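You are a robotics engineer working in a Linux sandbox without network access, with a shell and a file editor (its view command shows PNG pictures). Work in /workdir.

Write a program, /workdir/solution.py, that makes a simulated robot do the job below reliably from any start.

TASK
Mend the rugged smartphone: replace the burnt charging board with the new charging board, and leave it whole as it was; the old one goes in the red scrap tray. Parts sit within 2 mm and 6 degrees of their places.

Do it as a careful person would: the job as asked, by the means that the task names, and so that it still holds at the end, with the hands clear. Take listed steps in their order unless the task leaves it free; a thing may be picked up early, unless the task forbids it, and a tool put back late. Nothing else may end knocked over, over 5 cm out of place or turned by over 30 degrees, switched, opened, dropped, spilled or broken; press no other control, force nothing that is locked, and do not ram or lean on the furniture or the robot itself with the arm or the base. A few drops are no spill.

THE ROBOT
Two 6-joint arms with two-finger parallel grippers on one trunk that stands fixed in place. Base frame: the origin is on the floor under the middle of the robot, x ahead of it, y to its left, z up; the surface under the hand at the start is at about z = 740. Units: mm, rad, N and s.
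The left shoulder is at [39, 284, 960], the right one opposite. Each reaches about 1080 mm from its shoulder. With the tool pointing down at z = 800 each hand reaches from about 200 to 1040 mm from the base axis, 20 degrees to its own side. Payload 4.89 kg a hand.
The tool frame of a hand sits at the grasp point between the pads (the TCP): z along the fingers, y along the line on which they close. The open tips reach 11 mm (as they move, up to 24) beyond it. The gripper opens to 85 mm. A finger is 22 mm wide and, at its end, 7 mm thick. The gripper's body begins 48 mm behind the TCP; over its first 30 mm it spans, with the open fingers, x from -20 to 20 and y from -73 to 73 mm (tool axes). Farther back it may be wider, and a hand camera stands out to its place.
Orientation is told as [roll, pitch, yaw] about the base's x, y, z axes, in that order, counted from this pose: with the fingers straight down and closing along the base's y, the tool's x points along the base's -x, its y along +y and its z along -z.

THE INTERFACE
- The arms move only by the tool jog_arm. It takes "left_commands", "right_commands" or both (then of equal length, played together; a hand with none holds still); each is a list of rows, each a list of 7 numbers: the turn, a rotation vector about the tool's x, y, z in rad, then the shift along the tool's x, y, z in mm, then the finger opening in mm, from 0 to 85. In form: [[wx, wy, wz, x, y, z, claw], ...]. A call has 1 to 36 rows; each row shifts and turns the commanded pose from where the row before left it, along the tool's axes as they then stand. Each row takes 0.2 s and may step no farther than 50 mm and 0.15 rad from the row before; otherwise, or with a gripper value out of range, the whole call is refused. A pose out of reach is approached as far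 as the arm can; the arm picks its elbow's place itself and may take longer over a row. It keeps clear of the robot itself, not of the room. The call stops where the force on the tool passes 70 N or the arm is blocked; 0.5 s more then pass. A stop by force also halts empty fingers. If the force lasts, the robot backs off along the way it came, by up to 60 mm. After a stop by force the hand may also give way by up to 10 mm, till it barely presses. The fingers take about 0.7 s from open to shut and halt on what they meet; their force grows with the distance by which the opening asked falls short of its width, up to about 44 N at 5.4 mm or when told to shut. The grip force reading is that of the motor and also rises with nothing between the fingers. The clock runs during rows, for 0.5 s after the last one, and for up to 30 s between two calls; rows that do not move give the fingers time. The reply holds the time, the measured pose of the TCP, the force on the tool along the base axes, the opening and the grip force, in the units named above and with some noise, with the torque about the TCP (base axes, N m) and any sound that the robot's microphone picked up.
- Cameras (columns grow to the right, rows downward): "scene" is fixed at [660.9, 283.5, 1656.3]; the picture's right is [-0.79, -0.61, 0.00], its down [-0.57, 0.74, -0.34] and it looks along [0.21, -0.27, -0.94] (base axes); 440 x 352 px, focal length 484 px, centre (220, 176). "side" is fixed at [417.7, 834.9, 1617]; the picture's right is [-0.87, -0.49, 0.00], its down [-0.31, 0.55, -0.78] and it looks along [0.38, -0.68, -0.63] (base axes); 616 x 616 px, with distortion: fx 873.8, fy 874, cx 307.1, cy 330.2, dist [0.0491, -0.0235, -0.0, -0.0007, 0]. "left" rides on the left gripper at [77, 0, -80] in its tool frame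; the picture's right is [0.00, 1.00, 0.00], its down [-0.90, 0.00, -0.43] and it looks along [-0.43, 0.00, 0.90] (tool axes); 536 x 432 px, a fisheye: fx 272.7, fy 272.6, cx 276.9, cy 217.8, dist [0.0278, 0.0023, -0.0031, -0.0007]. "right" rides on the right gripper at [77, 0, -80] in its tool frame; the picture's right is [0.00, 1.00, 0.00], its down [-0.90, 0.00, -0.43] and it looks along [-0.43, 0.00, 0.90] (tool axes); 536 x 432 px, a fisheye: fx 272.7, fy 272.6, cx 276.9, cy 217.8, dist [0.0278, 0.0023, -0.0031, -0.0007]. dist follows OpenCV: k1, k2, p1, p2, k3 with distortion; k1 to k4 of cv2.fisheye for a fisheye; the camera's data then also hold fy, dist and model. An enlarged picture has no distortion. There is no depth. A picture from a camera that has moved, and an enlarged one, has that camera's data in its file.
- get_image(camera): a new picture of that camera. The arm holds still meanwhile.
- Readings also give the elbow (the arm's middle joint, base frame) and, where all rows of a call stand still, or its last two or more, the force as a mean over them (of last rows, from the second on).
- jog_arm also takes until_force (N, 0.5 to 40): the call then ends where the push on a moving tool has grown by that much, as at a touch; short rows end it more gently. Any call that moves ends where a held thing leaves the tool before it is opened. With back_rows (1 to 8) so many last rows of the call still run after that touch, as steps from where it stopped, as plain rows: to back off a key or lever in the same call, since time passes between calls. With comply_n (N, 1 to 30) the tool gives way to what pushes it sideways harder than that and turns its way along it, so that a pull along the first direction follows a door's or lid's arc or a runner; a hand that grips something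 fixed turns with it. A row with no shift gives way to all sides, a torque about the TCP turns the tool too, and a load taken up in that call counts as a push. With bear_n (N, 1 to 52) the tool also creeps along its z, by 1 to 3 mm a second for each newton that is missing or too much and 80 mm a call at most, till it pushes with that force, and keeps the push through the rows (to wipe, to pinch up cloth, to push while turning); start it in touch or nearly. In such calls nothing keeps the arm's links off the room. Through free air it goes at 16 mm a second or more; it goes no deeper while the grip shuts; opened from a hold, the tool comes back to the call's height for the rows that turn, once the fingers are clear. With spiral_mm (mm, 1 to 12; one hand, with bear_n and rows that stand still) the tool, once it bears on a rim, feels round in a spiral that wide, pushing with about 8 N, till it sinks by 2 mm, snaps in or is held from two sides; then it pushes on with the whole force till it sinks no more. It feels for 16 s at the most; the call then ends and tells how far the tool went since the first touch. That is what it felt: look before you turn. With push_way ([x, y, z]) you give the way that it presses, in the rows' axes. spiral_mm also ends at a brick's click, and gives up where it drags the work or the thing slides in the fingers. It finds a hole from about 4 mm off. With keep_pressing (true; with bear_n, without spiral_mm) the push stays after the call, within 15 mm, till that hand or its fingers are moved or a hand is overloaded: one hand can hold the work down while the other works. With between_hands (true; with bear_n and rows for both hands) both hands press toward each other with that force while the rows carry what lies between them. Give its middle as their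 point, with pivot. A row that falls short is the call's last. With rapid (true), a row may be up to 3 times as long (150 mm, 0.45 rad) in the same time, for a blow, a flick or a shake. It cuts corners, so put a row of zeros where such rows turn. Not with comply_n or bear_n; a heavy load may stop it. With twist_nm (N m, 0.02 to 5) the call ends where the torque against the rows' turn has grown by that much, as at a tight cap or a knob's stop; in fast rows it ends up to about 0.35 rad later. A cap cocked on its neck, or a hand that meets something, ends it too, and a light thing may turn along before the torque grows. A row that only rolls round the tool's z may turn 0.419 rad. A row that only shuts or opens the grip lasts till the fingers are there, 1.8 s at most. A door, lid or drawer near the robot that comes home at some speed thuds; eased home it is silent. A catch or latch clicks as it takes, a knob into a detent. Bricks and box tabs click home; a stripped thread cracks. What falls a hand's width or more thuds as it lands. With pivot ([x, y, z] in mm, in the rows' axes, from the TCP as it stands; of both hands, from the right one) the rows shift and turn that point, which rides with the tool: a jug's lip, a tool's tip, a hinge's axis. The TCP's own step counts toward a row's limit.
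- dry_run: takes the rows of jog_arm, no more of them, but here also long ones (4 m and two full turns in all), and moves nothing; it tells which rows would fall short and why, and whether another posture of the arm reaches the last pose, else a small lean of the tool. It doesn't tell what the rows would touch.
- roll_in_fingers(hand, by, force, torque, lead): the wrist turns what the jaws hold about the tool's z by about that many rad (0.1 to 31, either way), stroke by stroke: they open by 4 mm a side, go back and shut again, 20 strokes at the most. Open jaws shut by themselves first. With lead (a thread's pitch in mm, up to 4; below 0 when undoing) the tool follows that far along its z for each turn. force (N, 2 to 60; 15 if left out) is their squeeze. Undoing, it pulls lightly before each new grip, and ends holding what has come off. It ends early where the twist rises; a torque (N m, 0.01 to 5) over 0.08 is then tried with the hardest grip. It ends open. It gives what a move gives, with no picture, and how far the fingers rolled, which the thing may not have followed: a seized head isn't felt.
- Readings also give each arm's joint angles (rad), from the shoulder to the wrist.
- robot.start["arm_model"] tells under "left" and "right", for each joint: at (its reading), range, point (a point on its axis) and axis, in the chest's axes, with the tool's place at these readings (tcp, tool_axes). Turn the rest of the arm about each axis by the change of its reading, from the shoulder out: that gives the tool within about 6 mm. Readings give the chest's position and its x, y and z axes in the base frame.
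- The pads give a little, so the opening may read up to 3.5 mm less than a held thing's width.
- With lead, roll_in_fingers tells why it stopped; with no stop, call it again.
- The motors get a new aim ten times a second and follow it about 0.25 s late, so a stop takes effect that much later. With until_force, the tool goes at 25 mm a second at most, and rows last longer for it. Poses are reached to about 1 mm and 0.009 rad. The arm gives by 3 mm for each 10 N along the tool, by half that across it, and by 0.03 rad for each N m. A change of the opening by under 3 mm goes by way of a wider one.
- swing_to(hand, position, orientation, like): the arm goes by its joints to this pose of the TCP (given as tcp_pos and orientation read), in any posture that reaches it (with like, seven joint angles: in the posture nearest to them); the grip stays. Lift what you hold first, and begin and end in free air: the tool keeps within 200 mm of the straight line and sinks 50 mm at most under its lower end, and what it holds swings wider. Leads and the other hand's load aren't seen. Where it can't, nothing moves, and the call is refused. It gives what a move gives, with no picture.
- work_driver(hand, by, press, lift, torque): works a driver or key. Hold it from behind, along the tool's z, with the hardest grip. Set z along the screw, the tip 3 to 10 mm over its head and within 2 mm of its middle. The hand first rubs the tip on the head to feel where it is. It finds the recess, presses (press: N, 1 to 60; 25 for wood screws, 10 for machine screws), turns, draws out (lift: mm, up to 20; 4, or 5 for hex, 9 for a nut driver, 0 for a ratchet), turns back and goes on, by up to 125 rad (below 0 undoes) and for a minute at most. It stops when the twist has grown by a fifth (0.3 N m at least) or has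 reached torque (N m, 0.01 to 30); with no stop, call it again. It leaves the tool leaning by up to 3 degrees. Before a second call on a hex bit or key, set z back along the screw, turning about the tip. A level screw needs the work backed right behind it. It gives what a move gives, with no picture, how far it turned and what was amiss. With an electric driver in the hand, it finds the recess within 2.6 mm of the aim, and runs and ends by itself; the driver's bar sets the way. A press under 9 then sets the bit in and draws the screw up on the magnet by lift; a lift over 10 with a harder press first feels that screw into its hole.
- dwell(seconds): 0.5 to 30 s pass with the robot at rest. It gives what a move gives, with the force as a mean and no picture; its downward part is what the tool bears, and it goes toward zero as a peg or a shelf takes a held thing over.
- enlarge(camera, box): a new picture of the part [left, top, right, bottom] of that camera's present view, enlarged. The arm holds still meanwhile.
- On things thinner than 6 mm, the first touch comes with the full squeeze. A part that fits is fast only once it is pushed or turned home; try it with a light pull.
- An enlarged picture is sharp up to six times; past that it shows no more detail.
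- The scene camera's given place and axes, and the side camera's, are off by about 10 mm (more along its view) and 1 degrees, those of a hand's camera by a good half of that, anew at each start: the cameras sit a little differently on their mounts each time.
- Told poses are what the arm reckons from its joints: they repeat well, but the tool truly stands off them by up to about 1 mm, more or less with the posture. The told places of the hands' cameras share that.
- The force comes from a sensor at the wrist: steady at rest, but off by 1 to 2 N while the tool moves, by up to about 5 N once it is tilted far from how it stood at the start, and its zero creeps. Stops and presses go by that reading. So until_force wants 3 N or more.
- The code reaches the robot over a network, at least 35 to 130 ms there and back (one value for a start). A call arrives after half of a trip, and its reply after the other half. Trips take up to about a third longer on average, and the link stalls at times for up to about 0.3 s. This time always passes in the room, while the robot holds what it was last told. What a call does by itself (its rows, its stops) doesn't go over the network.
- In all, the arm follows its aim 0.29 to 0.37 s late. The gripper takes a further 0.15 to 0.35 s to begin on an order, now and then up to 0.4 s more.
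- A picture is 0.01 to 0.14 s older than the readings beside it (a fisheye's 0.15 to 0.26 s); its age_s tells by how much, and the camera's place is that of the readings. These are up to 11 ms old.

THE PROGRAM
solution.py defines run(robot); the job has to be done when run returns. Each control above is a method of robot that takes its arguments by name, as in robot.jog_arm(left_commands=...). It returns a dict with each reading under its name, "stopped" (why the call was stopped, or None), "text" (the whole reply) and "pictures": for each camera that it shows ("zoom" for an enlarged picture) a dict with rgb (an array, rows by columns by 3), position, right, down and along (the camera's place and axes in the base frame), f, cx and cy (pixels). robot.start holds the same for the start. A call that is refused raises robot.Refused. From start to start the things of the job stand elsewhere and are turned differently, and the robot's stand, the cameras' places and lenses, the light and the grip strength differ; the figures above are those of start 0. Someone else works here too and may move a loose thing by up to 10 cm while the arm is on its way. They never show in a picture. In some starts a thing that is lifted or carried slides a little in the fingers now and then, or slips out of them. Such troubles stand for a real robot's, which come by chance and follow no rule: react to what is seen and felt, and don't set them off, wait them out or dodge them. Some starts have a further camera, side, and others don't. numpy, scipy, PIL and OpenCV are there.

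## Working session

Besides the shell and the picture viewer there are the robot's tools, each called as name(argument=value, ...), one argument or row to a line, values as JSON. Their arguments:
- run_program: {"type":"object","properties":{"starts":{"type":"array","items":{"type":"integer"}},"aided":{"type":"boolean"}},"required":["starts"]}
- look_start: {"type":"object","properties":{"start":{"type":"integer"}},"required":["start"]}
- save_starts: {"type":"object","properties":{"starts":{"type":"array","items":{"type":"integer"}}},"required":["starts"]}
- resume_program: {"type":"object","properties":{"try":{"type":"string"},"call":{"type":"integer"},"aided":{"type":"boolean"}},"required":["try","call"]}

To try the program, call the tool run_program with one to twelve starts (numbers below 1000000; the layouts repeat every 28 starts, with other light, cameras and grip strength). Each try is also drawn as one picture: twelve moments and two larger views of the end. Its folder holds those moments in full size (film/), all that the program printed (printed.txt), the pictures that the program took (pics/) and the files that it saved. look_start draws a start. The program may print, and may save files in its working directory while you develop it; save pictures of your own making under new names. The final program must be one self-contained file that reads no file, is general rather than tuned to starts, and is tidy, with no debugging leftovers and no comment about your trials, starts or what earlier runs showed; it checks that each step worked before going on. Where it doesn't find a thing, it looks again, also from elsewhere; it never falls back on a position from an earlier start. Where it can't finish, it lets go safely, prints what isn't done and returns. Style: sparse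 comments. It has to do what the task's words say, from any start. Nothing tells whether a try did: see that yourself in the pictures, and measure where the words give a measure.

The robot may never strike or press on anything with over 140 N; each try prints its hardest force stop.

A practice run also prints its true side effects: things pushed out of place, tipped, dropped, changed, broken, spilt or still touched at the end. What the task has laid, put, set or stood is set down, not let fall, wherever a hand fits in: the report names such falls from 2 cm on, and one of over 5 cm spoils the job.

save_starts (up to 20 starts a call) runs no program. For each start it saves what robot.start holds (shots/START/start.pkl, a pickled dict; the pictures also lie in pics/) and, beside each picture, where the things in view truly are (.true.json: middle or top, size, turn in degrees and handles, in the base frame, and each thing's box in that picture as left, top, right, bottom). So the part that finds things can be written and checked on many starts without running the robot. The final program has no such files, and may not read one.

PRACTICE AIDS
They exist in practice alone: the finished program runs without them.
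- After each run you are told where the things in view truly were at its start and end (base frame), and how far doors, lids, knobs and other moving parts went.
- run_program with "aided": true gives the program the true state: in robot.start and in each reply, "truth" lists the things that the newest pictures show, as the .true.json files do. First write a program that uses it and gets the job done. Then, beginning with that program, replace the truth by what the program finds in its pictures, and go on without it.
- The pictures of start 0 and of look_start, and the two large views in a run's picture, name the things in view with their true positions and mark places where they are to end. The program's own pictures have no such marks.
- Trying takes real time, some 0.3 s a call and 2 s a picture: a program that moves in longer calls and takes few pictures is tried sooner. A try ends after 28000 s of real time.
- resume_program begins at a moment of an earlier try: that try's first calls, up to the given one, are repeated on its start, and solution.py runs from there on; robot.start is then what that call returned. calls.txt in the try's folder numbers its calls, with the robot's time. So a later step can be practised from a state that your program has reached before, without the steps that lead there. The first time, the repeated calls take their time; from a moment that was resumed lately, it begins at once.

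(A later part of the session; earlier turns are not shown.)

```bash
cd /workdir && cat dev/p1.py
```

```text
# Colour cues: each rises by about 1 across the edge of a surface of its colour.

def ramp(v, low, high):
    return np.clip((v - low) / (high - low), 0, 1)


def colour(hue, spread, saturation):
    def cue(rgb):
        h, s, v = np.moveaxis(cv2.cvtColor(rgb, cv2.COLOR_RGB2HSV), -1, 0)
        off = np.abs((h - hue + 180) % 360 - 180)
        return ramp(off, 1.6 * spread, spread) * ramp(s, *saturation) * ramp(v, 6, 16)
    return cue


def light(rgb):
    return np.log(rgb.mean(-1) + 4) * 1.4


def dark(rgb):
    return -light(rgb)


def pale(rgb):
    return 0.5 * light(rgb) - ramp(np.ptp(rgb, axis=-1) / (rgb.max(-1) + 10), 0.18, 0.45)


def against(cue):
    return lambda rgb: -cue(rgb)


def green(rgb):
    return 1.2 * ramp((rgb @ np.float32([-1, 2, -1])) / (rgb[..., 1] + 10), 0.08, 0.42)


def blue(rgb):
    return 1.2 * ramp((rgb[..., 2] - rgb[..., 1]) / (rgb[..., 2] + 8), 0.12, 0.48)


orange, red = colour(26, 12, (0.27, 0.65)), colour(2, 9, (0.3, 0.6))
mat = colour(207, 12, (0.15, 0.25))

Solid = namedtuple('Solid', 'cue points flat size shaded')


def solid(cue, length, width, radius, z, top=None, x=0.0, y=0.0, shaded=False):
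    """A rounded box from z to top; without top, a mark that shows from above only. A shaded one has no clear foot."""
    a = np.radians(np.arange(4)[:, None] * 90 + np.linspace(0, 90, 6))
    sx, sy = np.array([[1, -1, -1, 1], [1, 1, -1, -1]])[..., None]
    ring = np.c_[(x + sx * (length / 2 - radius) + radius * np.cos(a)).ravel(),
                 (y + sy * (width / 2 - radius) + radius * np.sin(a)).ravel()]
    levels = [z] if top is None else [z, top]
    points = np.vstack([np.c_[ring, np.full(len(ring), h)] for h in levels])
    return Solid(cue, points, top is None, min(length, width), shaded)


def rim(points, image, count):
    """Evenly spaced points on the outline of a convex body's image, with the outward normals there."""
    a = cv2.convexHull(image.astype(np.float32), returnPoints=False)[:, 0]
    b = np.roll(a, -1)
    side = image[b] - image[a]
    ends = np.r_[0, np.cumsum(norm(points[b] - points[a], axis=1) * 1e-6 + norm(side, axis=1))]
    s = (np.arange(count) + 0.5) * ends[-1] / count
    k = np.searchsorted(ends, s) - 1
    t = ((s - ends[k]) / (ends[k + 1] - ends[k]))[:, None]
    n = side[k] @ [[0, -1], [1, 0]] / (norm(side[k], axis=1)[:, None] + 1e-9)
    n *= np.sign(((image[a[k]] - image.mean(0)) * n).sum(1))[:, None]
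    return points[a[k]] * (1 - t) + points[b[k]] * t, n


class View:
    """A picture of a hand camera. mount takes the camera's told pose to its true one, in the tool frame."""

    def __init__(self, picture, tool, opening, mount):
        self.rgb = picture['rgb'].astype(np.float32)
        self.tool, self.opening = tool, opening
        u, _, vt = np.linalg.svd(np.array([picture['right'], picture['down'], picture['along']], float).T)
        self.told = shift(*picture['position'])
        self.told[:3, :3] = u @ vt
        self.correct(mount)
        self.f = np.array([picture['f'], picture.get('fy', picture['f'])])
        self.centre = np.array([picture['cx'], picture['cy']]) - 0.5
        self.dist = picture['dist'] if picture.get('model') == 'fisheye' else None

    def correct(self, mount):
        self.pose = self.tool @ mount @ inv(self.tool) @ self.told

    def project(self, points):
        v = (points - self.pose[:3, 3]) @ self.pose[:3, :3]
        if self.dist is None:
            return self.centre + self.f * v[..., :2] / np.maximum(v[..., 2:], 1)
        r = norm(v[..., :2], axis=-1) + 1e-9
        a = np.arctan2(r, v[..., 2])
        return self.centre + self.f * v[..., :2] * (a * np.polyval([*self.dist[::-1], 1], a * a) / r)[..., None]

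    def sample(self, uv):
        m = uv.reshape(-1, uv.shape[-2], 2).astype(np.float32)
        return cv2.remap(self.rgb, m, None, cv2.INTER_LINEAR, borderMode=cv2.BORDER_REPLICATE).reshape(*uv.shape[:-1], 3)

    def shows(self, points):
        """Which points are in the picture and not behind the gripper."""
        uv = self.project(points)
        seen = np.all((uv > 3) & (uv < np.array(self.rgb.shape[1::-1]) - 4), -1)
        eye = apply(inv(self.tool), self.pose[:3, 3])
        ray = apply(inv(self.tool), points) - eye + 1e-9
        gap, end = self.opening / 2, tip(self.opening)
        boxes = [((-11.3, gap - 0.6, end - 38), (11.3, gap + 8, end)), ((-8, gap + 6, end - 50), (8, gap + 17, end - 10)),
                 ((-20, 0.7 * gap + 2, -48), (20, 73, end - 50)), ((-20, 0, -120), (20, 73, -48))]
        for box, side in itertools.product(boxes, (1, -1)):
            a, b = [(np.array(corner) * [1, side, 1] - eye) / ray for corner in box]
            seen &= np.minimum(a, b).max(-1) >= np.minimum(np.maximum(a, b).min(-1), 1)
        return seen


def outlines(view, model, pose):
    """For each body of the model: the points of its outline that should show, and their normals in the picture."""
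    eye, hulls = apply(inv(pose), view.pose[:3, 3]), []
    for body in model[::-1]:
        if body.flat and eye[2] < 0.25 * norm(eye):
            continue
        image = view.project(apply(pose, body.points))
        points, n = rim(body.points, image, int(np.clip(norm(np.ptp(body.points, axis=0)) * 2, 16, 110)))
        seen = view.shows(apply(pose, points))
        if body.shaded and abs(eye[2]) > 0.4 * norm(eye):
            seen &= (points[:, 2] - body.points[:, 2].mean()) * eye[2] > 0
        for hull in hulls:
            seen &= [cv2.pointPolygonTest(hull, uv, True) < -2 for uv in view.project(apply(pose, points)).tolist()]
        hulls.append(cv2.convexHull(image.astype(np.float32)))
        if seen.any():
            yield body.cue, points[seen], n[seen]


class Edge:
    """The picture across an outline, up to reach (mm) to either side of where the pose puts it."""

    def __init__(self, view, pose, cue, points, n, reach):
        self.view, self.points = view, points
        self.uv = view.project(apply(pose, points))
        scale = view.f[0] / max(30, (pose[:3, 3] - view.pose[:3, 3]) @ view.pose[:3, 2])
        unit = max(1.0, scale / 5)
        self.n, self.pitch = n / scale, unit / scale
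        w = int(reach / self.pitch) + 5
        across = n[:, None, None] * np.arange(-w, w + 1)[:, None, None]
        along = (n @ [[0, 1], [-1, 0]])[:, None, None] * np.array([-1.5, -0.5, 0.5, 1.5])[:, None]
        self.rgb = view.sample(self.uv[:, None, None] + unit * (across + along)).mean(2)
        total, j = np.cumsum(np.pad(cue(self.rgb), ((0, 0), (1, 0))), 1), np.arange(4, 2 * w - 3)
        step = (total[:, j] - total[:, j - 3] - total[:, j + 4] + total[:, j + 1]) / 3
        self.step, self.middle = np.clip(step, 0, 0.6 + 0.1 * np.abs(step)), w - 4

    def travel(self, pose):
        return ((self.view.project(apply(pose, self.points)) - self.uv) * self.n).sum(1)

    def support(self, offsets, blur):
        step = np.pad(gaussian_filter1d(self.step, blur / self.pitch, axis=1), ((0, 0), (1, 1)))
        index = np.clip(np.round(offsets / self.pitch).astype(int) + self.middle + 1, 0, step.shape[1] - 1)
        return step[np.arange(len(step)), index].sum(-1)

    def offsets(self):
        """How far out the edge runs at each point, in mm; NaN where none shows."""
        row, j = np.arange(len(self.step)), np.arange(self.rgb.shape[1]) - 4
        at = (self.step - 0.15 * (j[4:-4] / self.middle - 1) ** 2).argmax(1)
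        contrast = self.rgb[row, at + 1] - self.rgb[row, at + 7]
        slope = -(gaussian_filter1d(self.rgb, 0.8, axis=1, order=1) * contrast[:, None]).sum(2)
        k = np.where(np.abs(j - at[:, None]) <= 2, slope, -1e9).argmax(1)
        left, peak, right = (slope[row, k + d] for d in (-1, 0, 1))
        fine = np.clip(0.5 * (right - left) / np.maximum(2 * peak - left - right, 1e-6), -0.7, 0.7)
        return np.where(self.step[row, at] > 0.28, (j[k] + fine - self.middle) * self.pitch, np.nan)


Fit = namedtuple('Fit', 'pose share score')


def fit(model, views, pose, freedom, reach=4.0, axes=np.eye(4)):
    """Lays the model's outlines on the pictures' edges and tells what share of them match.

    freedom holds the expected errors of the pose along and about the given axes, in mm and rad."""
    def moved(x):
        d = axes[:3, :3] @ (x * freedom).reshape(2, 3).T
        return shift(*(pose[:3, 3] + d[:, 0])) @ turn(*d[:, 1]) @ shift(*-pose[:3, 3]) @ pose

    x, rng = np.zeros(6), np.random.default_rng(0)
    for span in (reach, reach / 2, 1.0, 0.8)[reach <= 2:]:
        T = moved(x)
        edges = [Edge(view, T, *line, span) for view in views for line in outlines(view, model, T)]
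        if not edges:
            return Fit(pose, 0.0, -99.0)
        slopes = [np.stack([edge.travel(moved(x + 1e-3 * e)) * 1e3 for e in np.eye(6)]) for edge in edges]
        J, step = np.hstack(slopes).T, np.zeros(6)
        if span > 1:
            spread = inv(np.linalg.cholesky(J.T @ J / len(J) / (span / 2.5) ** 2 + np.eye(6) / 2))
            best = np.zeros((1, 6))
            for size in (1, 0.5, 0.25, 0.12):
                tries = np.vstack([best, np.repeat(best, 360 // len(best), 0) + size * rng.normal(size=(360, 6)) @ spread])
                worth = sum(edge.support(tries @ slope, size * span / 8) for edge, slope in zip(edges, slopes))
                best = tries[np.argsort(0.3 * ((x + tries) ** 2).sum(1) - worth)[:12]]
            x = x + best[0]
            continue
        offsets = np.nan_to_num(np.concatenate([edge.offsets() for edge in edges]), nan=99)
        for width in np.geomspace(span, span / 2.5, 6):
            w = (1 + ((J @ step - offsets) / width) ** 2) ** -2 / 0.3 ** 2
            step = np.linalg.solve(J.T @ (J * w[:, None]) + np.eye(6), J.T @ (w * offsets) - x)
        x = x + step
    miss = np.abs(J @ step - offsets) / np.concatenate([[max(0.4, 1.3 * e.pitch)] * len(e.uv) for e in edges])
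    count = max(len(miss), 20)
    return Fit(moved(x), np.sum(miss < 1) / count, np.sum(np.maximum(1 - miss ** 2, 0)) - 0.35 * count - 0.5 * x @ x)


def plan_view(views, cue, corner, size, pitch, z):
    """The cue as it would look from straight above if all lay at height z; NaN where nothing shows."""
    x, y = np.meshgrid(*(corner[k] + pitch * np.arange(size[k]) for k in (0, 1)), indexing='ij')
    points = np.dstack([x, y, np.full_like(x, z)])
    seen = [view.shows(points) for view in views]
    with np.errstate(invalid='ignore'):
        return sum(cue(view.sample(view.project(points))) * s for view, s in zip(views, seen)) / sum(seen)


def search(model, views, middle, span, heights, period, count=4):
    """Likely level poses of the model within span of the middle, the best first."""
    radius = max(norm(body.points[:, :2], axis=1).max() for body in model)
    slack = [min(body.size / 4, radius / 10 + 1) for body in model]
    pitch = float(np.clip(0.8 * min(slack), 0.9, 4))
    pad = int((radius + max(slack)) / pitch) + 2
    inner = (2 * np.broadcast_to(span, 2) / pitch).astype(int) + 1
    corner = np.array(middle[:2]) - span - pad * pitch
    level = np.mean([body.points[:, 2].mean() for body in model])
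    best, choice, options = np.full(inner, -9.0), np.zeros(inner, int), []
    for z in heights:
        maps = {cue: plan_view(views, cue, corner, inner + 2 * pad, pitch, z + level).astype(np.float32)
                for cue in {body.cue for body in model}}
        for yaw in np.linspace(0, period, math.ceil(period * radius / 2 / pitch), endpoint=False):
            score, probes = np.zeros(inner, np.float32), 0
            for body, d in zip(model, slack):
                points = apply(turn(z=yaw), body.points)[:, :2]
                points, n = rim(points, points, 12 if body.size < 8 else 20)
                for a, b in zip(*((np.round((points + k * n) / pitch)).astype(int) + pad for k in (-d, d))):
                    a, b = (maps[body.cue][i:i + inner[0], j:j + inner[1]] for i, j in (a, b))
                    score += np.fmin(np.fmax(a - b, -0.1), 0.7)
                    probes += 1
            score /= 0.7 * probes
            choice[score > best] = len(options)
            best = np.maximum(best, score)
            options.append(shift(z=z) @ turn(z=yaw))
    peaks = np.argwhere((best == maximum_filter(best, int(12 / pitch) + 1)) & (best > 0.2))
    poses = []
    for peak in sorted(peaks, key=lambda p: -best[tuple(p)]):
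        pose = shift(*(corner + (peak + pad) * pitch)) @ options[choice[tuple(peak)]]
        if len(poses) < count and all(norm(pose[:2, 3] - other[:2, 3]) > 8 for other, _ in poses):
            poses.append((pose, best[tuple(peak)]))
    return poses


def calibrate(views, model, apparent, pose):
    """The camera's mount and the model's level pose, from the poses at which it appears in the views."""
    sights = []
    for view, seen in zip(views, apparent):
        for body in model:
            own = fit([body], [view], seen, (2, 2, 0, 0, 0, 0), 2)
            if own.share > 0.5:
                centre = body.points.mean(0)
                sights.append((view, centre, view.project(apply(own.pose, centre))))

    def unpack(x):
        return shift(*x[:3]) @ turn(*x[3:6]), shift(*x[6:8]) @ pose @ turn(z=x[8])

    def misses(x):
        mount, T = unpack(x)
        for view in views:
            view.correct(mount)
        return np.r_[np.ravel([view.project(apply(T, centre)) - uv for view, centre, uv in sights]), x[:3] / 30, x[3:6] / 0.05]

    x = least_squares(misses, np.zeros(9), x_scale=[1, 1, 1, 0.01, 0.01, 0.01, 1, 1, 0.01]).x
    return *unpack(x), np.sqrt(np.mean(misses(x) ** 2)) if len(sights) >= 11 else math.inf
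```

```bash
cd /workdir && cat dev/p2.py
```

```text
# The things. Each frame lies under the middle of its thing, with x toward the phone's camera end.

Box = namedtuple('Box', 'length width low top x y', defaults=(0.0, 0.0))
Grasp = namedtuple('Grasp', 'pose width worth')
Place = namedtuple('Place', 'base pose slack ways')
PLAY = 6.0
CORNERS = [(1, -1), (1, 1), (-1, -1), (-1, 1)]
POSTS = [(60.2 * i, 23.2 * j) for i, j in CORNERS]
HOLES = [60, 20, -20, -60]


def grid(box, pitch):
    spans = (box.x - box.length / 2, box.length), (box.y - box.width / 2, box.width), (box.low, box.top - box.low)
    return np.array(list(itertools.product(*(a + np.linspace(0, d, math.ceil(d / pitch) + 1) for a, d in spans))))


def usual(x, z, lean, width):
    """A grasp across y with the fingers' near lower corner at (x, z)."""
    return Grasp(shift(x, 0, z) @ turn(y=-lean) @ DOWN @ shift(-11, 0, -tip(width)), width, 1.0)


class Thing:
    """model is what the camera sees of it, boxes what the fingers meet, turns its symmetry about z."""

    def __init__(self, name, model, boxes, turns=1, need=0.6, grasps=(), latches=False, loose=False):
        self.name, self.model, self.boxes, self.need = name, model, boxes, need
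        self.twins = [turn(z=2 * math.pi * k / turns) for k in range(turns)]
        self.grasps, self.latches, self.loose = list(grasps), latches, loose
        self.points = np.vstack([grid(box, 4) for box in boxes])
        self.radius = norm(self.points[:, :2], axis=1).max()
        self.pose = self.seat = self.spare = None
        self.latched = False

    def twin(self, pose, like):
        """Of the poses that look the same, the one nearest to another."""
        return max((pose @ T for T in self.twins), key=lambda T: np.trace(T[:3, :3].T @ like[:3, :3]))

    def any_grasps(self):
        """All ways to take one of its boxes between the fingers, whatever lies around it."""
        found = []
        frames = [turn(z=k * math.pi / 2) for k in range(4)] + [turn(x=k * math.pi / 2) for k in (1, -1)]
        offsets = np.array(list(itertools.product(np.arange(-18, 19, 1.5), np.arange(-10, 10.1, 1))))
        clouds = [grid(box, 1.5) for box in self.boxes]
        for frame, cloud in itertools.product(frames, clouds):
            centre = shift(*cloud.mean(0)) @ frame
            local = [apply(inv(centre), c) for c in clouds]
            width = np.ptp(apply(inv(centre), cloud)[:, 1])
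            if not 3 < width < 75 or np.ptp(cloud[:, 0]) < 5:
                continue
            flank = np.unique(np.vstack([c[np.abs(np.abs(c[:, 1]) - width / 2) < 0.1] for c in local]) * [1, 0, 1], axis=0)
            beyond = np.unique(np.vstack([c[np.abs(c[:, 1]) > width / 2 + 0.3] for c in local]) * [1, 0, 1], axis=0)
            for lean in np.radians(np.arange(0, 360, 9)):
                R = turn(y=-lean) @ DOWN

                def covered(points, margin):
                    p = apply(inv(R), points)
                    return np.sum((np.abs(p[:, 0] - offsets[:, :1]) < 11 + margin) & (p[:, 2] < offsets[:, 1:] + margin), 1)

                area = covered(flank, -0.8) / len(flank) * np.prod(np.ptp(flank, axis=0)[::2])
                for k in np.flatnonzero((area > 5) & (covered(beyond, 0.7) == 0)):
                    x, z = offsets[k]
                    worth = math.sqrt(min(area[k], 40) / 40) - 0.008 * abs(x) - 0.15 * (width > 40)
                    found.append(Grasp(centre @ R @ shift(x, 0, z - tip(width)), width, worth))
        return found


def make_guard(k):
    leaning = [usual(-11 + 6 * min(1, a / 0.4), 1 - 0.5 * min(1, a / 0.4), a, 15) for a in np.radians(np.arange(0, 37, 2))]
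    return Thing(f'corner guard {k + 1}', [solid(orange, 4.4, 4.4, 2.2, -5.6, 0), solid(orange, 15, 15, 5, 0.3, 8.7)],
                 [Box(15, 6, 0, 9), Box(6, 15, 0, 9), Box(12, 12, 0, 9), Box(4, 4, -6, 0)], 4, 0.7,
                 [g._replace(pose=turn(z=i * math.pi / 2) @ g.pose) for g in leaning for i in range(4)], latches=True)


def make_board(name, model):
    return Thing(name, model, [Box(22, 26, 0, 3.5), Box(4, 9, 3.5, 5, 7.5, -5)], 1, 0.5, [usual(-2, 0, 0.3, 26)])


def make_phone():
    boxes = [Box(199, 109, 0, 14), Box(136, 62, 14, 18), Box(48, 44, 18, 25, -6), Box(2, 48, 18, 23, -31),
             Box(30, 50, 18, 24.5, 39), Box(14, 14, 24, 32, 41, 12)]
    for (i, j), post in zip(CORNERS, POSTS):
        boxes += [Box(40, 6, 14, 19, 54.5 * i, 34 * j), Box(6, 25, 14, 19, 71.5 * i, 24.5 * j),
                  Box(68, 3, 14, 29, 34 * i, 29.5 * j), Box(3, 31, 14, 29, 66.5 * i, 15.5 * j),
                  Box(8, 8, 18, 32, *post), Box(5, 6, 18, 22, -49 + 10.5 * i, 12 * j)]
    return Thing('phone', [solid(orange, 15, 15, 5, 32.3, 40.7, *post) for post in POSTS], boxes, 2)


def gripper(widths):
    """Points on the outside of the gripper, in the tool frame, when it is opened for each of these widths."""
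    across = np.linspace(0, 7 + PLAY / 2, 4)
    finger = np.array([(x, y, 0) for x in np.linspace(-11, 11, 9) for y in across]
                      + [(x, y, -z) for x in (-11, 11) for y in across for z in (3, 6, 9, 13, 18, 26, 38)]
                      + [(x, y, z) for x in (-7, 7) for y, z in ((13, -11), (17, -13), (32, -45))])
    finger = finger + np.c_[0 * widths, widths / 2, tip(widths)][:, None]
    body = [*itertools.product((-20, 20), (-73, 0, 73), (-48,)), *itertools.product((60, 95), (-25, 0, 25), (-68, -95))]
    return np.hstack([finger, finger * [1, -1, 1], np.broadcast_to(body, (len(widths), len(body), 3))])


class Stuck(Exception):
    """The job cannot go on."""


class Upset(Exception):
    """A move did not go as meant: the load slipped, or the arm did not get there."""


class Hand:
    def __init__(self, robot, side):
        self.robot, self.side = robot, side
        self.sound, self.holds = '', None
        self.read(robot.start)
        self.aim, self.claw = self.pose.copy(), min(85.0, self.opening)
        model = robot.start['arm_model'][side]
        points, n, z = np.array(model['point']), np.array(model['axis'][1]), np.array(model['tool_axes'][2])
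        wrist = points[6] + z * ((points[5] - points[6]) @ z)
        self.base = points[0] + robot.start['chest position']
        self.span = sum(norm(np.cross(points[b] - points[a], n)) for a, b in ((1, 3), (3, 4)))
        self.length, self.link = norm(model['tcp'] - wrist), norm(wrist - points[5])
        self.offset = (wrist - points[0]) @ n

    def read(self, reply):
        self.pose = shift(*reply[self.side + '_tcp_pos'])
        self.pose[:3, :3] = Rotation.from_euler('xyz', reply[self.side + '_orientation']).as_matrix() @ DOWN[:3, :3]
        self.opening = reply[self.side + '_opening']
        self.stopped = reply.get('stopped') or ''
        heard = ' '.join(line for line in reply.get('text', '').split('\n') if line.startswith('heard'))
        if 'snap' in heard or 'pop' in heard:
            self.sound = max(('snap', 'pop'), key=heard.rfind)

    def reaches(self, T):
        w = T[..., :3, 3] - self.length * T[..., :3, 2] - self.base
        a = np.arctan2(w[..., 1], w[..., 0]) - np.arcsin(np.clip(self.offset / norm(w[..., :2], axis=-1), -1, 1))
        n = np.stack([-np.sin(a), np.cos(a), 0 * a], -1)
        link = np.cross(T[..., :3, 2], n)
        return norm(w - self.offset * n - self.link * link / norm(link, axis=-1, keepdims=True), axis=-1) < self.span - 10

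    def within(self, T):
        """The pose, drawn toward the shoulder as far as the reach needs."""
        T = T.copy()
        while not self.reaches(T):
            T[:2, 3] += 0.004 * (self.base[:2] - T[:2, 3])
        return T

    def play(self, rows, **options):
        self.read(self.robot.jog_arm(**{self.side + '_commands': rows}, **options))
        self.claw = rows[-1][6]
        for row in rows:
            self.aim = self.aim @ shift(*row[3:6]) @ turn(*row[:3])
        off = inv(self.aim) @ self.pose
        if self.stopped or options or norm(off[:3, 3]) > 2.5 or norm(spin(off)) > 0.02:
            self.aim = self.pose.copy()
        if self.holds is not None and abs(self.opening - self.holds) > 2:
            raise Upset
        return not self.stopped

    def move(self, *goals, step=45.0, claw=None, rest=0, **options):
        claw = float(self.claw if claw is None else claw)
        rows, T = [], self.aim
        for goal in goals:
            w, d = spin(inv(T) @ goal), goal[:3, 3] - T[:3, 3]
            n = max(1, math.ceil(norm(d) / step), math.ceil(norm(w) / 0.14))
            for i in range(n):
                rows.append([float(v) for v in (*w / n, *(T @ turn(*w * i / n))[:3, :3].T @ d / n, claw)])
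            T = goal
        rows += [[0.0] * 6 + [claw]] * rest
        return all(self.play(rows[i:i + 36], **options) for i in range(0, len(rows), 36))

    def grip(self, claw):
        self.holds = None
        self.play([[0.0] * 6 + [float(claw)]])

    def rise(self, height, **options):
        return self.move(shift(z=height) @ self.aim, **options)

    def feel(self, z, force=3):
        """Straight down to a touch that is expected at height z."""
        steps = [shift(z=z + d - self.pose[2, 3]) @ self.aim for d in range(3, -5, -1) if z + d < self.pose[2, 3]]
        return not self.move(*steps or [self.aim], step=2.5, until_force=force)

    def centre(self, goal):
        """The arm lands up to 1 mm off, so it steps aside and comes back until it stands true."""
        for k in range(10):
            miss, twist = goal[:3, 3] - self.pose[:3, 3], spin(goal @ inv(self.pose))
            if norm(miss[:2]) < 0.3 + 0.03 * k and norm(twist) < 0.007 + 0.001 * k:
                return
            if norm(miss) > 5:
                raise Upset
            T = turn(*twist * (abs(twist) > 0.0045)) @ self.aim
            T[:3, 3] = self.aim[:3, 3] + 0.7 * miss
            self.move(shift(2 * math.cos(2.4 * k), 2 * math.sin(2.4 * k), 2) @ T, T)
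```

```bash
cd /workdir && cat dev/p3.py
```

```text
class Bench:
    """What is known of the things on the bench, and the looking that keeps it true."""

    def __init__(self, robot):
        self.robot, self.hand = robot, Hand(robot, 'left')
        self.table, self.mount, self.load = 740.0, np.eye(4), np.zeros((0, 3))
        self.lens = View(robot.start['pictures']['left'], self.hand.pose, self.hand.opening, self.mount)
        self.phone, self.guards = make_phone(), [make_guard(k) for k in range(4)]
        self.cover = Thing('back cover', [solid(green, 136, 61.9, 8.5, 2.2, 2.7), solid(against(green), 16, 16, 3, 2.4, None, 41, 12)],
                           [Box(136, 62, 0, 3), Box(70, 36, 3, 10)], 1, 0.6, [usual(-11, 4, 0, 36)])
        self.cable = Thing('link cable', [solid(orange, 73.7, 9.8, 0.5, 1.1, 1.5), solid(pale, 24, 9.8, 1, 3.8)],
                           [Box(74, 10, 0, 1.5), Box(24, 10, 0, 4)], 2, 0.6, [usual(-11, 0.2, 0, 10)], latches=True)
        self.speaker = Thing('loudspeaker', [solid(dark, 12, 26, 1.4, 0.3, 4.9, shaded=True), solid(light, 7.2, 15.2, 2.3, 5.2)],
                             [Box(12, 26, 0, 5)], 2, 0.6, [usual(-0.3, 1, 0, 26)], latches=True)
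        self.burnt = make_board('burnt charging board', [solid(dark, 22, 26, 1.2, 0.4, 2.5, shaded=True),
                                                         solid(green, 4.5, 4.5, 2.25, 2.7, None, -0.4, -9.55),
                                                         solid(green, 4.2, 4.2, 2.1, 2.7, None, 6.6, 9.55)])
        self.board = make_board('new charging board', [solid(blue, 22, 26, 1.2, 0.4, 2.5, shaded=True),
                                                       solid(against(blue), 4.1, 9, 0.4, 2.8, 4, 7.5, -5)])
        self.block = Thing('pin block', [solid(pale, 30, 150, 4, 10)] + [solid(dark, 6, 6, 3, 10, None, 0, y) for y in HOLES],
                           [Box(30, 150, 0, 10)], 2, 0.55, loose=True)
        self.rest = Thing('cover rest', [solid(against(mat), 100, 130, 3, 0, 3)],
                          [Box(100, 130, 0, 3), Box(6, 126, 3, 11, -28), Box(6, 126, 3, 11, 28)], 2, 0.4, loose=True)
        self.tray = Thing('scrap tray', [solid(red, 100, 75, 11, 1, 24, shaded=True)],
                          [Box(100, 75, 0, 4), *(Box(100, 6, 4, 25, 0, y) for y in (-34.5, 34.5)),
                           *(Box(6, 75, 4, 25, x) for x in (-47, 47))], 2, 0.5, loose=True)
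        self.stand = Thing('spares rest', [], [Box(24, 50, 0, 3), Box(5.5, 46, 3, 11, -6.5), Box(5.5, 46, 3, 11, 6.5)])
        self.ground = Thing('mat', [], [Box(1, 1, -1, 0)])
        self.things = [self.phone, *self.guards, self.cover, self.cable, self.speaker, self.burnt, self.board,
                       self.block, self.rest, self.tray, self.stand]

    def others(self, thing=None):
        return [t for t in self.things if t is not thing and t.pose is not None]

    def relief(self, without, margin):
        """A function that tells the height of what lies under points, with all outlines widened by the margin."""
        corner, shapes = np.array([350, -500]), []
        for thing in self.others(without):
            for b in thing.boxes:
                points = apply(thing.pose, grid(b._replace(length=max(b.length + 2 * margin, 0.1), width=max(b.width + 2 * margin, 0.1)), 999))
                shapes.append((points[:, 2].max(), cv2.convexHull(np.int32((points[:, 1::-1] - corner[::-1]) * 32))))
        height = np.full((1700, 2400), self.table, np.float32)
        for top, outline in sorted(shapes, key=lambda shape: shape[0]):
            cv2.fillConvexPoly(height, outline, float(max(top, self.table)), shift=4)

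        def under(points):
            index = np.clip(((points[..., :2] - corner) * 2 + 0.5).astype(int), 0, np.array(height.shape) - 1)
            return height[index[..., 0], index[..., 1]]
        return under

    def travel(self, goal, stay_up=False, **options):
        """Up, across at a height that clears everything, and down."""
        hand, step = self.hand, 45 if self.hand.holds is None else 20
        points = np.vstack([*gripper(np.array([15.0, hand.opening, options.get('claw', 15)])), self.load])
        top = max([apply(t.pose, t.points)[:, 2].max() for t in self.others()] + [self.table + 32])
        for _ in range(3):
            a, b = hand.aim.copy(), goal.copy()
            swing = turn(z=(heading(b) - heading(a)) / 2)
            middle = swing @ a @ turn(*spin(inv(swing @ a) @ inv(swing) @ b) / 2)
            z = top + 7 - min((points @ T[2, :3]).min() for T in (a, middle, b))
            a[2, 3], b[2, 3] = max(a[2, 3], z), max(b[2, 3], z)
            middle[:3, 3] = (a[:3, 3] + b[:3, 3]) / 2
            b = hand.within(b)
            if not hand.move(a, a, hand.within(middle), b, step=step, **options):
                break
            if apart(hand.pose, b) < 3 and norm(spin(inv(b) @ hand.pose)) < 0.03:
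                if not stay_up and apart(b, goal) > 0.1:
                    hand.move(goal, step=step, **options)
                return
        raise Upset

    def go_see(self, T, point, claw=85):
        """To this pose, leaning about the point where the reach needs it, and long enough at rest for a picture."""
        hand = self.hand
        if self.phone.pose is not None:
            T = shift(min(0, self.phone.pose[0, 3] + 135 - T[0, 3])) @ T  # the sign stands behind the mat
        axis = np.cross(hand.base - point, [0, 0, -1])
        poses = [shift(*point) @ turn(*rad(lean) * axis / norm(axis)) @ shift(*-point) @ T for lean in range(0, 25, 3)]
        try:
            self.travel(next(filter(hand.reaches, poses), poses[-1]), True, claw=claw if hand.holds is None else 0, rest=3)
        except Upset:
            hand.rise(0, rest=3)

    def above(self, point, height, yaw=0.0, x=0.0, y=0.0):
        point = np.r_[point[:2], self.table + 15]
        self.go_see(shift(*point[:2], self.table + height) @ turn(z=yaw) @ shift(x, y) @ DOWN, point)

    def picture(self, point=None, size=None):
        """The whole view, or an enlarged one of a field of this size around the point."""
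        hand, lens = self.hand, self.lens
        if point is None:
            return View(self.robot.get_image(camera='left')['pictures']['left'], hand.pose, hand.opening, self.mount)
        lens.pose = hand.pose @ self.mount @ inv(lens.tool) @ lens.told
        frame = np.array(lens.rgb.shape[1::-1])
        half = np.clip(lens.f[0] * math.atan(size / 2 / norm(point - lens.pose[:3, 3])), 20, frame.min() / 2)
        centre = np.clip(lens.project(point), half, frame - half)
        reply = self.robot.enlarge(camera='left', box=[int(v) for v in (*(centre - half), *(centre + half))])
        return View(reply['pictures']['zoom'], hand.pose, hand.opening, self.mount)

    def portrait(self, thing, pose, margin=35):
        return self.picture(apply(pose, thing.model[-1].points.mean(0) * [0, 0, 1]), 2 * thing.radius + margin)

    def find_phone(self):
        """Finds the phone by its guards, and from them how the hand camera truly sits."""
        phone = self.phone
        for station in ((720, 60), (760, -150), (760, 260), (600, 60)):
            self.above(station, 290)
            for pose, worth in search(phone.model, [self.picture()], (760, station[1]), (300, 330), [self.table], math.pi, 2):
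                if worth > 0.6 and self.gauge(phone.twin(pose, np.eye(4))):
                    return
        raise Stuck('the phone was not found')

    def gauge(self, pose):
        phone, hand, views, apparent = self.phone, self.hand, [], []
        for yaw, x, y in ((1.57, 0, 0), (0, -10, 55), (0, -10, -55), (-1.57, 0, 0)):
            self.above(pose[:3, 3], 110, yaw, x, y)
            views.append(self.picture(apply(pose, np.array([0, 0, 36])), 175))
            for seen, _ in search(phone.model, views[-1:], pose[:2, 3], 35, self.table + np.array([-10, 0, 10]), math.pi, 1):
                apparent.append(fit(phone.model, views[-1:], phone.twin(seen, pose), (5, 5, 10, 0.02, 0.02, 0.05), 6).pose)
        if len(apparent) < len(views):
            return False
        _, pose, error = calibrate(views, phone.model, apparent, pose)
        if error > 1.5:
            return False
        hump = shift(z=39 + tip(0)) @ shift(*pose[:3, 3]) @ DOWN
        self.travel(shift(z=25) @ hump, claw=0, rest=2)
        touches = [math.inf]
        for depth in (0, 0, 8, 8, 16, 16):
            if hand.feel(hump[2, 3] - depth):
                touches.append(hand.pose[2, 3])
                hand.rise(6)
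                if abs(touches[-1] - touches[-2]) < 1:
                    break
        else:
            return False
        error = np.mean(touches[-2:]) - hump[2, 3]
        self.table += error
        self.mount, pose, _ = calibrate(views, phone.model, [pose] * len(views), shift(z=error) @ pose)
        lids = [fit(self.cover.model, views, pose @ T @ shift(z=29), (1, 1, 1, 0, 0, 0.01), 2).score for T in phone.twins]
        phone.pose, self.ground.pose = pose @ phone.twins[np.argmax(lids)], shift(z=self.table)
        seats = [(*post, 32) for post in POSTS] + [(0, 0, 29), (-7, -5, 25), (-53.7, 0, 24), (-49, 0, 20)]
        for part, seat in zip([*self.guards, self.cover, self.cable, self.speaker, self.burnt], seats):
            part.pose = phone.pose @ shift(*seat)
        return True

    def survey(self):
        middle, views = self.phone.pose[:3, 3] - [40, 0, 0], []
        for y in (-110, 110):
            self.above(middle, 260, 0, -20, y)
            views.append(self.picture())
        for thing, z in ((self.block, 0), (self.tray, 0), (self.rest, 0), (self.board, 11)):
            poses = search(thing.model, views, middle, (260, 380), [self.table + z], 2 * math.pi / len(thing.twins), 3)
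            if not any(self.examine(thing, thing.twin(pose, np.eye(4))) for pose, _ in poses):
                self.find(thing, middle)

    def glance(self, thing):
        """Whether one picture shows the thing level and about where it is thought to be."""
        freedom, reach = ((4, 4, 0.3, 0, 0, 0.04), 8) if thing.loose else ((1.5, 1.5, 0.15, 0.003, 0.003, 0.05), 4)
        found = fit(thing.model, [self.portrait(thing, thing.pose)], thing.pose, freedom, reach)
        if found.share < thing.need + 0.1 * (not thing.loose) or apart(found.pose, thing.pose) > 0.6 * reach:
            return False
        thing.pose = found.pose
        return True

    def identify(self, thing, views, poses):
        """The best fit, in any attitude, near these level poses."""
        if thing.loose:
            fits = [fit(thing.model, views, pose @ turn(z=yaw), (8, 8, 0.3, 0, 0, 0.08), 16) for pose in poses for yaw in (0, math.pi / 2)]
            return fit(thing.model, views, max(fits, key=lambda f: f.score).pose, (4, 4, 0.3, 0, 0, 0.04), 6)
        low, high = self.relief(thing, -1), self.relief(thing, 1.5)
        homes = [self.phone.pose @ thing.seat.pose] if thing.seat else []
        if thing in self.guards:
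            homes = [self.phone.pose @ shift(*post, 32) for post in POSTS] + [self.block.pose @ shift(0, y, 10) for y in HOLES]

        def rated(found):
            points = apply(found.pose, thing.points)
            amiss = max((low(points) - points[:, 2]).max(), (points[:, 2] - high(points)).min())
            if tilt(found.pose) < 0.5 and any(apart(found.pose, T) < 5 for T in homes):
                amiss = 0
            return found._replace(score=found.score - 6 * np.clip(amiss - 1.5, 0, 5) - 2 * tilt(found.pose))

        if thing in self.guards:
            attitudes = [turn(z=rad(yaw)) @ turn(y=rad(lean)) for lean in (0, 25, 51, 90, 135, 180)
                         for yaw in range(0, 360 if lean % 180 else 90, 30)]
        else:
            leans = [(0, 0), (180, 0)] + [v for a in (-22, 22, -50, 50, -90, 90) for v in ((a, 0), (0, a))
                                          if abs(a) < 25 or thing.radius < 25 or (v[0] and thing is self.cable)]
            attitudes = [turn(z=yaw) @ turn(*np.radians(lean)) for lean in leans for yaw in np.arange(0, 2 * math.pi / len(thing.twins), math.pi / 2)]
        centre = shift(z=thing.model[-1].points[:, 2].mean())
        starts = [pose @ centre @ R @ inv(centre) for pose in poses for R in attitudes]
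        fits = sorted((rated(fit(thing.model, views, T, (3, 3, 4, 0.2, 0.2, 0.2), 5)) for T in starts), key=lambda f: -f.score)
        return max((rated(fit(thing.model, views, f.pose, (2, 2, 2, 0.15, 0.15, 0.15), 3)) for f in fits[:5]), key=lambda f: f.score)

    def rival(self, thing, pose):
        """Whether another thing of the same look is known to be there."""
        alike = self.guards if thing in self.guards else [self.burnt, self.board] if thing is self.burnt else []
        return any(t is not thing and t.pose is not None and norm((t.pose - pose)[:2, 3]) < 8 for t in alike)

    def examine(self, thing, pose):
        """Looks at a place from several sides; whether the thing is there, in any attitude."""
        views = []
        for yaw in (0,) if thing.loose else sorted((-1.5, 0, 1.5), key=lambda a: -a * heading(self.hand.pose)):
            self.above(pose[:3, 3], pose[2, 3] - self.table + 65 + 0.7 * thing.radius, yaw, 20)
            views.append(self.portrait(thing, pose, 55))
        heights = [self.table] if thing.loose else np.arange(max(self.table, pose[2, 3] - 15), pose[2, 3] + 16, 3)
        poses = [p for p, _ in search(thing.model, views, pose[:2, 3], 18, heights, 2 * math.pi / len(thing.twins), 3) if not self.rival(thing, p)]
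        found = self.identify(thing, views, poses[:1] + [pose])
        if found.share < thing.need or found.score < 12 * (not thing.loose) or self.rival(thing, found.pose):
            return False
        thing.pose = thing.twin(found.pose, np.eye(4) if thing.pose is None else thing.pose)
        return True

    def find(self, thing, near):
        """Searches the bench field by field, from this place outward."""
        span, middle, tried = 90 + 0.6 * thing.radius * thing.loose, self.phone.pose[:2, 3], []
        fields = [near[:2] + 1.6 * span * np.array(k) for k in itertools.product(range(-3, 4), range(-5, 6))]
        fields = [f for f in fields if np.all(np.abs(f - middle + [40, 0]) < [240, 400])]
        heights = self.table + np.arange(0, 1 if thing.loose else 40, 6)
        for field, yaw in [(near[:2], 0), (near[:2], -1.5)] + [(f, 0) for f in sorted(fields, key=lambda f: norm(f - near[:2]))[1:]]:
            views = []
            for y in (-45, 45):
                self.above(field, 170, yaw, 25, y)
                views.append(self.picture(np.r_[field, self.table + 15], 2 * (span + thing.radius)))
            poses = search(thing.model, views, field, span, heights, 2 * math.pi / len(thing.twins), 8)
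            poses = [p for p, _ in poses if not self.rival(thing, p) and all(apart(p, q) > 10 for q in tried)]
            fits = [f for f in (self.identify(thing, views, [p]) for p in poses[:4]) if not self.rival(thing, f.pose)]
            for found in sorted(fits, key=lambda f: -f.score)[:2]:
                if found.share > 0.75 * thing.need and found.score > -10:
                    tried.append(found.pose)
                    if self.examine(thing, found.pose):
                        return
        raise Stuck(f'the {thing.name} was not found')

    def free_spots(self, part, near):
        """Places on the bare mat with room for the part and the fingers, the nearest first."""
        if self.hand.holds is None:
            self.above(near, 190, 0, -10)
        else:
            self.hand.rise(0, rest=3)
        corner, pitch = np.array(near[:2]) - 260, 3
        bare = np.nan_to_num(plan_view([self.picture()], mat, corner, (174, 174), pitch, self.table)) > 0.5
        bare = cv2.morphologyEx(np.uint8(bare), cv2.MORPH_CLOSE, np.ones((2, 2), np.uint8))
        points = np.dstack([*np.meshgrid(*(c + pitch * np.arange(174) for c in corner), indexing='ij'), np.full(bare.shape, self.table)])
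        bare[self.relief(part, 2)(points) > self.table + 1] = 0
        room = pitch * cv2.distanceTransform(np.pad(bare, 1), cv2.DIST_L2, 5)[1:-1, 1:-1]
        cost = norm(points[..., :2] - near[:2], axis=-1) + 6 * np.maximum(part.radius + 28 - room, 0)
        spots = []
        for k in np.argsort(cost, axis=None):
            T = shift(*points.reshape(-1, 3)[k])
            if room.flat[k] > max(part.radius + 6, 24) and all(apart(T, S) > 50 for S in spots) and self.hand.reaches(T @ shift(25, 0, 60) @ DOWN):
                spots.append(T)
                if len(spots) == 3:
                    break
        return [shift(*T[:2, 3]) for T in spots]


class Repair(Bench):
    def mat_place(self, part, near, leans=(0,)):
        ways = []
        for k, spot in enumerate(self.free_spots(part, near)):
            for lean, side, yaw in itertools.product(leans, range(4), np.radians(np.arange(-135, 181, 45))):
                R = turn(z=yaw) @ turn(*rad(lean) * np.array([math.cos(side * math.pi / 2), math.sin(side * math.pi / 2)]))
                if lean or not side:
                    cost = 0.15 * k + (lean / 60 if lean else 0.2 * abs(heading(part.twin(R, np.eye(4)) if part in self.guards else R)))
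                    ways.append((cost, spot @ shift(z=-apply(R, part.points)[:, 2].min()) @ R))
        return Place(self.ground, np.eye(4), (math.inf, math.inf, 2, 0.1, math.inf), ways)

    def choose(self, part, grasps, places, picking=True, leeway=0.0):
        """The best grasp with a way to set the part down, such that the gripper has room at both ends."""
        if not grasps:
            return None
        tight, wide = self.relief(part, 0.5), self.relief(part, 2)
        G, widths, worth = (np.array(column) for column in zip(*grasps))

        def rating(pose, k):
            T = pose @ G[k]
            lean, yaw, value = tilt(T @ DOWN), np.abs(heading(T)), np.full(len(k), -np.inf)
            i = np.flatnonzero((lean < rad(50)) & (yaw < 2.1) & (np.abs(T[:, 2, 1]) < 0.6))
            i = i[self.hand.reaches(T[i]) & self.hand.reaches(shift(z=45) @ T[i])]
            for j in np.array_split(i, len(i) // 4000 + 1):
                points = gripper(widths[k[j]]) @ T[j, :3, :3].transpose(0, 2, 1) + T[j, None, :3, 3]
                room = [(points[..., 2] - under(points)).min(1) for under in (tight, wide)]
                value[j] = np.where(room[0] > -leeway, 0.15 * np.clip(room[0], 0, 1) + 0.2 * (room[1] > 0), -np.inf)
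            return (value if not leeway else np.minimum(value, 0)) - 0.15 * yaw - 0.5 * lean ** 2 - 0.6 * np.maximum(-T[:, 0, 2], 0) ** 2

        k = np.arange(len(G))
        worth = worth + (rating(part.pose, k) if picking else 0)
        k, best = k[worth > -np.inf], (-np.inf, None)
        ways = [(cost, place, way) for extra, place in places for cost, way in ((c + extra, w) for c, w in place.ways)]
        for cost, place, way in sorted(ways, key=lambda w: w[0]):
            k = k[worth[k] + 0.35 - cost > best[0]]
            if len(k):
                value = worth[k] + rating(place.base.pose @ place.pose @ way, k) - cost
                if value.max() > best[0]:
                    best = value.max(), (grasps[k[value.argmax()]], place, way)
        return best[1]

    def plan(self, part, place, failed):
        """The usual grasp if that will do; else any grasp that brings the part to a better place or attitude."""
        def untried(grasps):
            return [g._replace(worth=g.worth - 0.4 * sum(np.trace(g.pose[:3, :3].T @ f[:3, :3]) > 2.8 for f in failed)) for g in grasps]

        if tilt(part.pose) < 0.15 and len(failed) < 2:
            plan = self.choose(part, part.grasps, [(0, place)], leeway=1.5)
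            if plan:
                return plan
        grasps = untried([g for g in part.any_grasps() if (part.pose[2] @ g.pose[:, 2]) < -0.64])
        places = [(0.4, self.mat_place(part, part.pose[:3, 3], (0, 51, 90, 110)))] + [(0, part.spare)] * bool(part.spare)
        return self.choose(part, grasps, places) or self.choose(part, grasps, places, leeway=3)

    def hover(self, part, T, width, up=np.array([0, 0, 1.0])):
        """The lowest pose over T from which the gripper can step aside without touching."""
        under, points = self.relief(part, 3), apply(T, gripper(np.array([width]))[0])
        height = next((h for h in range(12, 60, 3) if np.all((points + h * up)[:, 2] > under(points + h * up) - 0.5)), 60)
        return shift(*height * up) @ T

    def pick(self, part, grasp):
        """Returns the grasp as it came to be, or None."""
        hand, T = self.hand, part.pose @ grasp.pose
        up = np.array([0, 0, 1]) - T[:3, 1] * T[2, 1]
        over = self.hover(part, T, grasp.width, up / norm(up))
        self.travel(over, claw=grasp.width + PLAY)
        hand.centre(over)
        hand.move(shift(*up / up[2] * (T[2, 3] - hand.pose[2, 3])) @ hand.aim, step=2, until_force=3)
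        if hand.pose[2, 3] - T[2, 3] < 3:
            hand.grip(0)
            if abs(hand.opening - grasp.width) < 2:
                # The fingers centre and square the part; only what is off in their plane remains.
                off = inv(grasp.pose) @ inv(part.pose) @ hand.pose
                grasp = grasp._replace(pose=grasp.pose @ shift(off[0, 3], 0, off[2, 3]) @ turn(y=spin(off)[1]))
                hand.holds, self.load = hand.opening, apply(inv(grasp.pose), part.points)
                part.latched = False
                hand.move(shift(*6 * up) @ hand.aim, step=1.5)
                return grasp
            hand.grip(max(hand.opening, grasp.width) + PLAY)
        hand.move(over, step=5)
        return None

    def in_hand(self, part, grasp):
        """The grasp as the camera shows it, for the part may have slid."""
        tool = self.hand.pose
        pose, level = tool @ inv(grasp.pose), turn(z=heading(tool))
        views = [self.portrait(part, pose)]
        best = firm = fit(part.model, views, pose, (0.2, 0.4, 0.2, 0, 0.003, 0.01), 2, level)
        for freedom, reach in (((0.1, 0.4, 2.5, 0.005, 0.02, 0.01), 5), ((2, 0.5, 4, 0.005, 0.2, 0.01), 8)):
            found = fit(part.model, views, pose, freedom, reach, level)
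            if found.share > max(best.share + 0.17, 0.55):
                best = found
        if best is firm:
            return grasp._replace(pose=grasp.pose @ shift(y=tool[:, 1] @ (pose - firm.pose)[:, 3]))
        return grasp._replace(pose=inv(best.pose) @ tool)

    def deliver(self, part, grasp, place, way):
        hand, base = self.hand, place.base
        for _ in range(3):
            self.travel(base.pose @ place.pose @ way @ grasp.pose, True, rest=3)
            if not base.loose or self.glance(base):
                break
            self.find(base, base.pose[:3, 3])
            plan = self.choose(part, [grasp], [(0, place)], False, 1.5)
            if plan is None:
                raise Upset
            way = plan[2]
        goal = base.pose @ place.pose @ way
        for dx, dy in ((0, 0), (0, 0), (0.6, 0), (-0.6, 0), (0, 0))[:5 if place.slack[0] < 5 else 1]:
            grasp = self.in_hand(part, grasp)
            T = shift(dx, dy) @ goal @ grasp.pose
            over = self.hover(part, T, grasp.width)
            hand.move(over, step=10)
            hand.centre(over)
            hand.sound = ''
            touched = hand.feel(T[2, 3]) or hand.feel(T[2, 3] - 7)
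            part.latched = hand.sound == 'snap'
            if part.latched or (touched and hand.pose[2, 3] < T[2, 3] + 1.1) or place.slack[0] > 5:
                break
            hand.move(over, step=4, rest=3)
        else:
            hand.feel(T[2, 3])
        self.let_go(grasp.width)
        part.pose, part.latched = goal, hand.sound == 'snap'

    def let_go(self, width):
        self.hand.grip(min(85, width + PLAY))
        self.load = np.zeros((0, 3))
        self.hand.rise(14, step=5)

    def set_aside(self, part):
        """Puts down whatever is left in the fingers, on the bare mat if it can."""
        hand = self.hand
        hand.holds = None
        if hand.claw == 0 and hand.opening > 2:
            hand.holds = hand.opening
            try:
                hand.rise(max(0, self.table + 75 - hand.pose[2, 3]), step=10)
                for spot in self.free_spots(part, hand.pose[:3, 3])[:1]:
                    self.travel(shift(*(spot[:2, 3] - hand.pose[:2, 3])) @ hand.aim, True)
                hand.feel(self.table + 20)
            except Upset:
                pass
            self.let_go(hand.opening)
        self.load = np.zeros((0, 3))

    def press(self, part):
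        T = part.pose @ self.choose(part, part.grasps, [(0, part.seat)], leeway=9)[0].pose
        T[2, 3] += max(box.top for box in part.boxes) - 1
        self.travel(shift(z=12) @ T, claw=0, rest=2)
        self.hand.sound = ''
        self.hand.feel(T[2, 3], 5)
        self.hand.rise(12, step=4)
        part.latched = self.hand.sound == 'snap'

    def lies(self, part, place, ease=1.0):
        goal = place.base.pose @ place.pose
        off = inv(goal) @ part.twin(part.pose, goal)
        return np.all(np.abs([*off[:3, 3], tilt(off), heading(off)]) < ease * np.array(place.slack))

    def locate(self, part, T):
        """Looks for the part from over the tool pose T, then from all sides, then elsewhere."""
        if T is not None and tilt(part.pose) < 0.15:
            self.go_see(shift(z=48) @ T, part.pose[:3, 3], self.hand.claw if self.hand.claw > 10 else 40)
            if self.glance(part):
                return False
        if not self.examine(part, part.pose):
            self.find(part, part.pose[:3, 3])
        return True

    def bring(self, part, place):
        """Takes the part to the place, as often as it takes until the pictures show it there."""
        hand, failed, presses = self.hand, [], 0
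        plan = self.choose(part, part.grasps, [(0, place)], leeway=1.5)
        sure = self.locate(part, plan and part.pose @ plan[0].pose)
        if part.seat is None:
            part.seat = Place(self.phone, inv(self.phone.pose) @ part.pose, (1, 1, 0.9, 0.05, 0.06), [(0.6 * bool(k), T) for k, T in enumerate(part.twins)])
        if part is self.board and abs(part.pose[2, 3] - self.table - 11) < 2:
            self.stand.pose = part.pose @ shift(z=-11)
        for attempt in range(12):
            ease = 1.7 if part.latched else min(1.7, 0.85 + 0.15 * attempt)
            if place is part.seat and self.lies(part, place, 3) and not (part.latched and self.lies(part, place, ease)):
                sure = sure or self.locate(part, None)
                if presses < 2 and self.lies(part, place, 3) and ((part.latches and not presses) or not self.lies(part, place, ease)):
                    presses += 1
                    self.press(part)
                    sure = self.locate(part, None)
            if self.lies(part, place, ease if place is part.seat else 1):
                return
            plan = self.plan(part, place, failed)
            if plan is None:
                raise Stuck(f'the fingers cannot get at the {part.name}')
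            source = part.pose[:3, 3]
            try:
                grasp = self.pick(part, plan[0])
                if grasp:
                    failed, presses = [], 0
                    self.deliver(part, grasp, *plan[1:])
                else:
                    failed.append(plan[0].pose)
                sure = self.locate(part, shift(z=-14) @ hand.pose if grasp else None)
            except Upset:
                self.set_aside(part)
                back = source - hand.pose[:3, 3]
                self.find(part, hand.pose[:3, 3] + back * min(1, 50 / (norm(back) + 1)))
                sure = True
        raise Stuck(f'the {part.name} would not stay in its place')

    def steps(self):
        yield 'find the phone and the other things'
        Hand(self.robot, 'right').move(shift(450, -450, 1100) @ DOWN)
        self.find_phone()
        self.survey()
        self.stand.pose = self.board.pose @ shift(z=-11)
        yaws = [(0, turn(z=rad(a))) for a in range(0, 360, 10)]
        for guard, y in zip(self.guards, HOLES):
            guard.spare = Place(self.block, shift(0, y, 10), (3, 3, 2.5, 0.15, math.inf), yaws)
        self.cover.spare = Place(self.rest, shift(z=11), (20, 25, 2, 0.1, math.inf), [(0, T) for T in self.rest.twins])
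        self.burnt.spare = Place(self.tray, shift(z=4), (46, 34, 14, math.inf, math.inf),
                                 [(0.6 * a + 0.01 * abs(x), shift(x, 0, 11 * math.sin(a) + 3.5 * bool(flip)) @ T @ turn(y=-a) @ turn(x=flip))
                                  for a in (0, 0.1, 0.2, 0.3, 0.4) for x in (0, -15, 15) for _, T in yaws for flip in (0, math.pi)])
        for part in (*self.guards, self.cover, self.cable, self.speaker, self.burnt):
            yield f'take out the {part.name}'
            self.bring(part, part.spare or self.mat_place(part, self.phone.pose[:3, 3]))
        self.board.seat = self.burnt.seat
        for part in (self.board, self.speaker, self.cable, self.cover, *self.guards[::-1]):
            yield f'put in the {part.name}'
            self.bring(part, part.seat)


def run(robot):
    job, step = Repair(robot), None
    try:
        for step in job.steps():
            pass
        print('Done: the new charging board is in, the phone is closed and the burnt board is in the scrap tray.')
    except (Stuck, Upset, robot.Refused) as trouble:
        job.set_aside(job.cable)
        print(f'Not done: {step}, and all that follows ({trouble or "the arm did not get there"}).')
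    job.hand.rise(max(0, job.table + 180 - job.hand.pose[2, 3]), claw=85)
```

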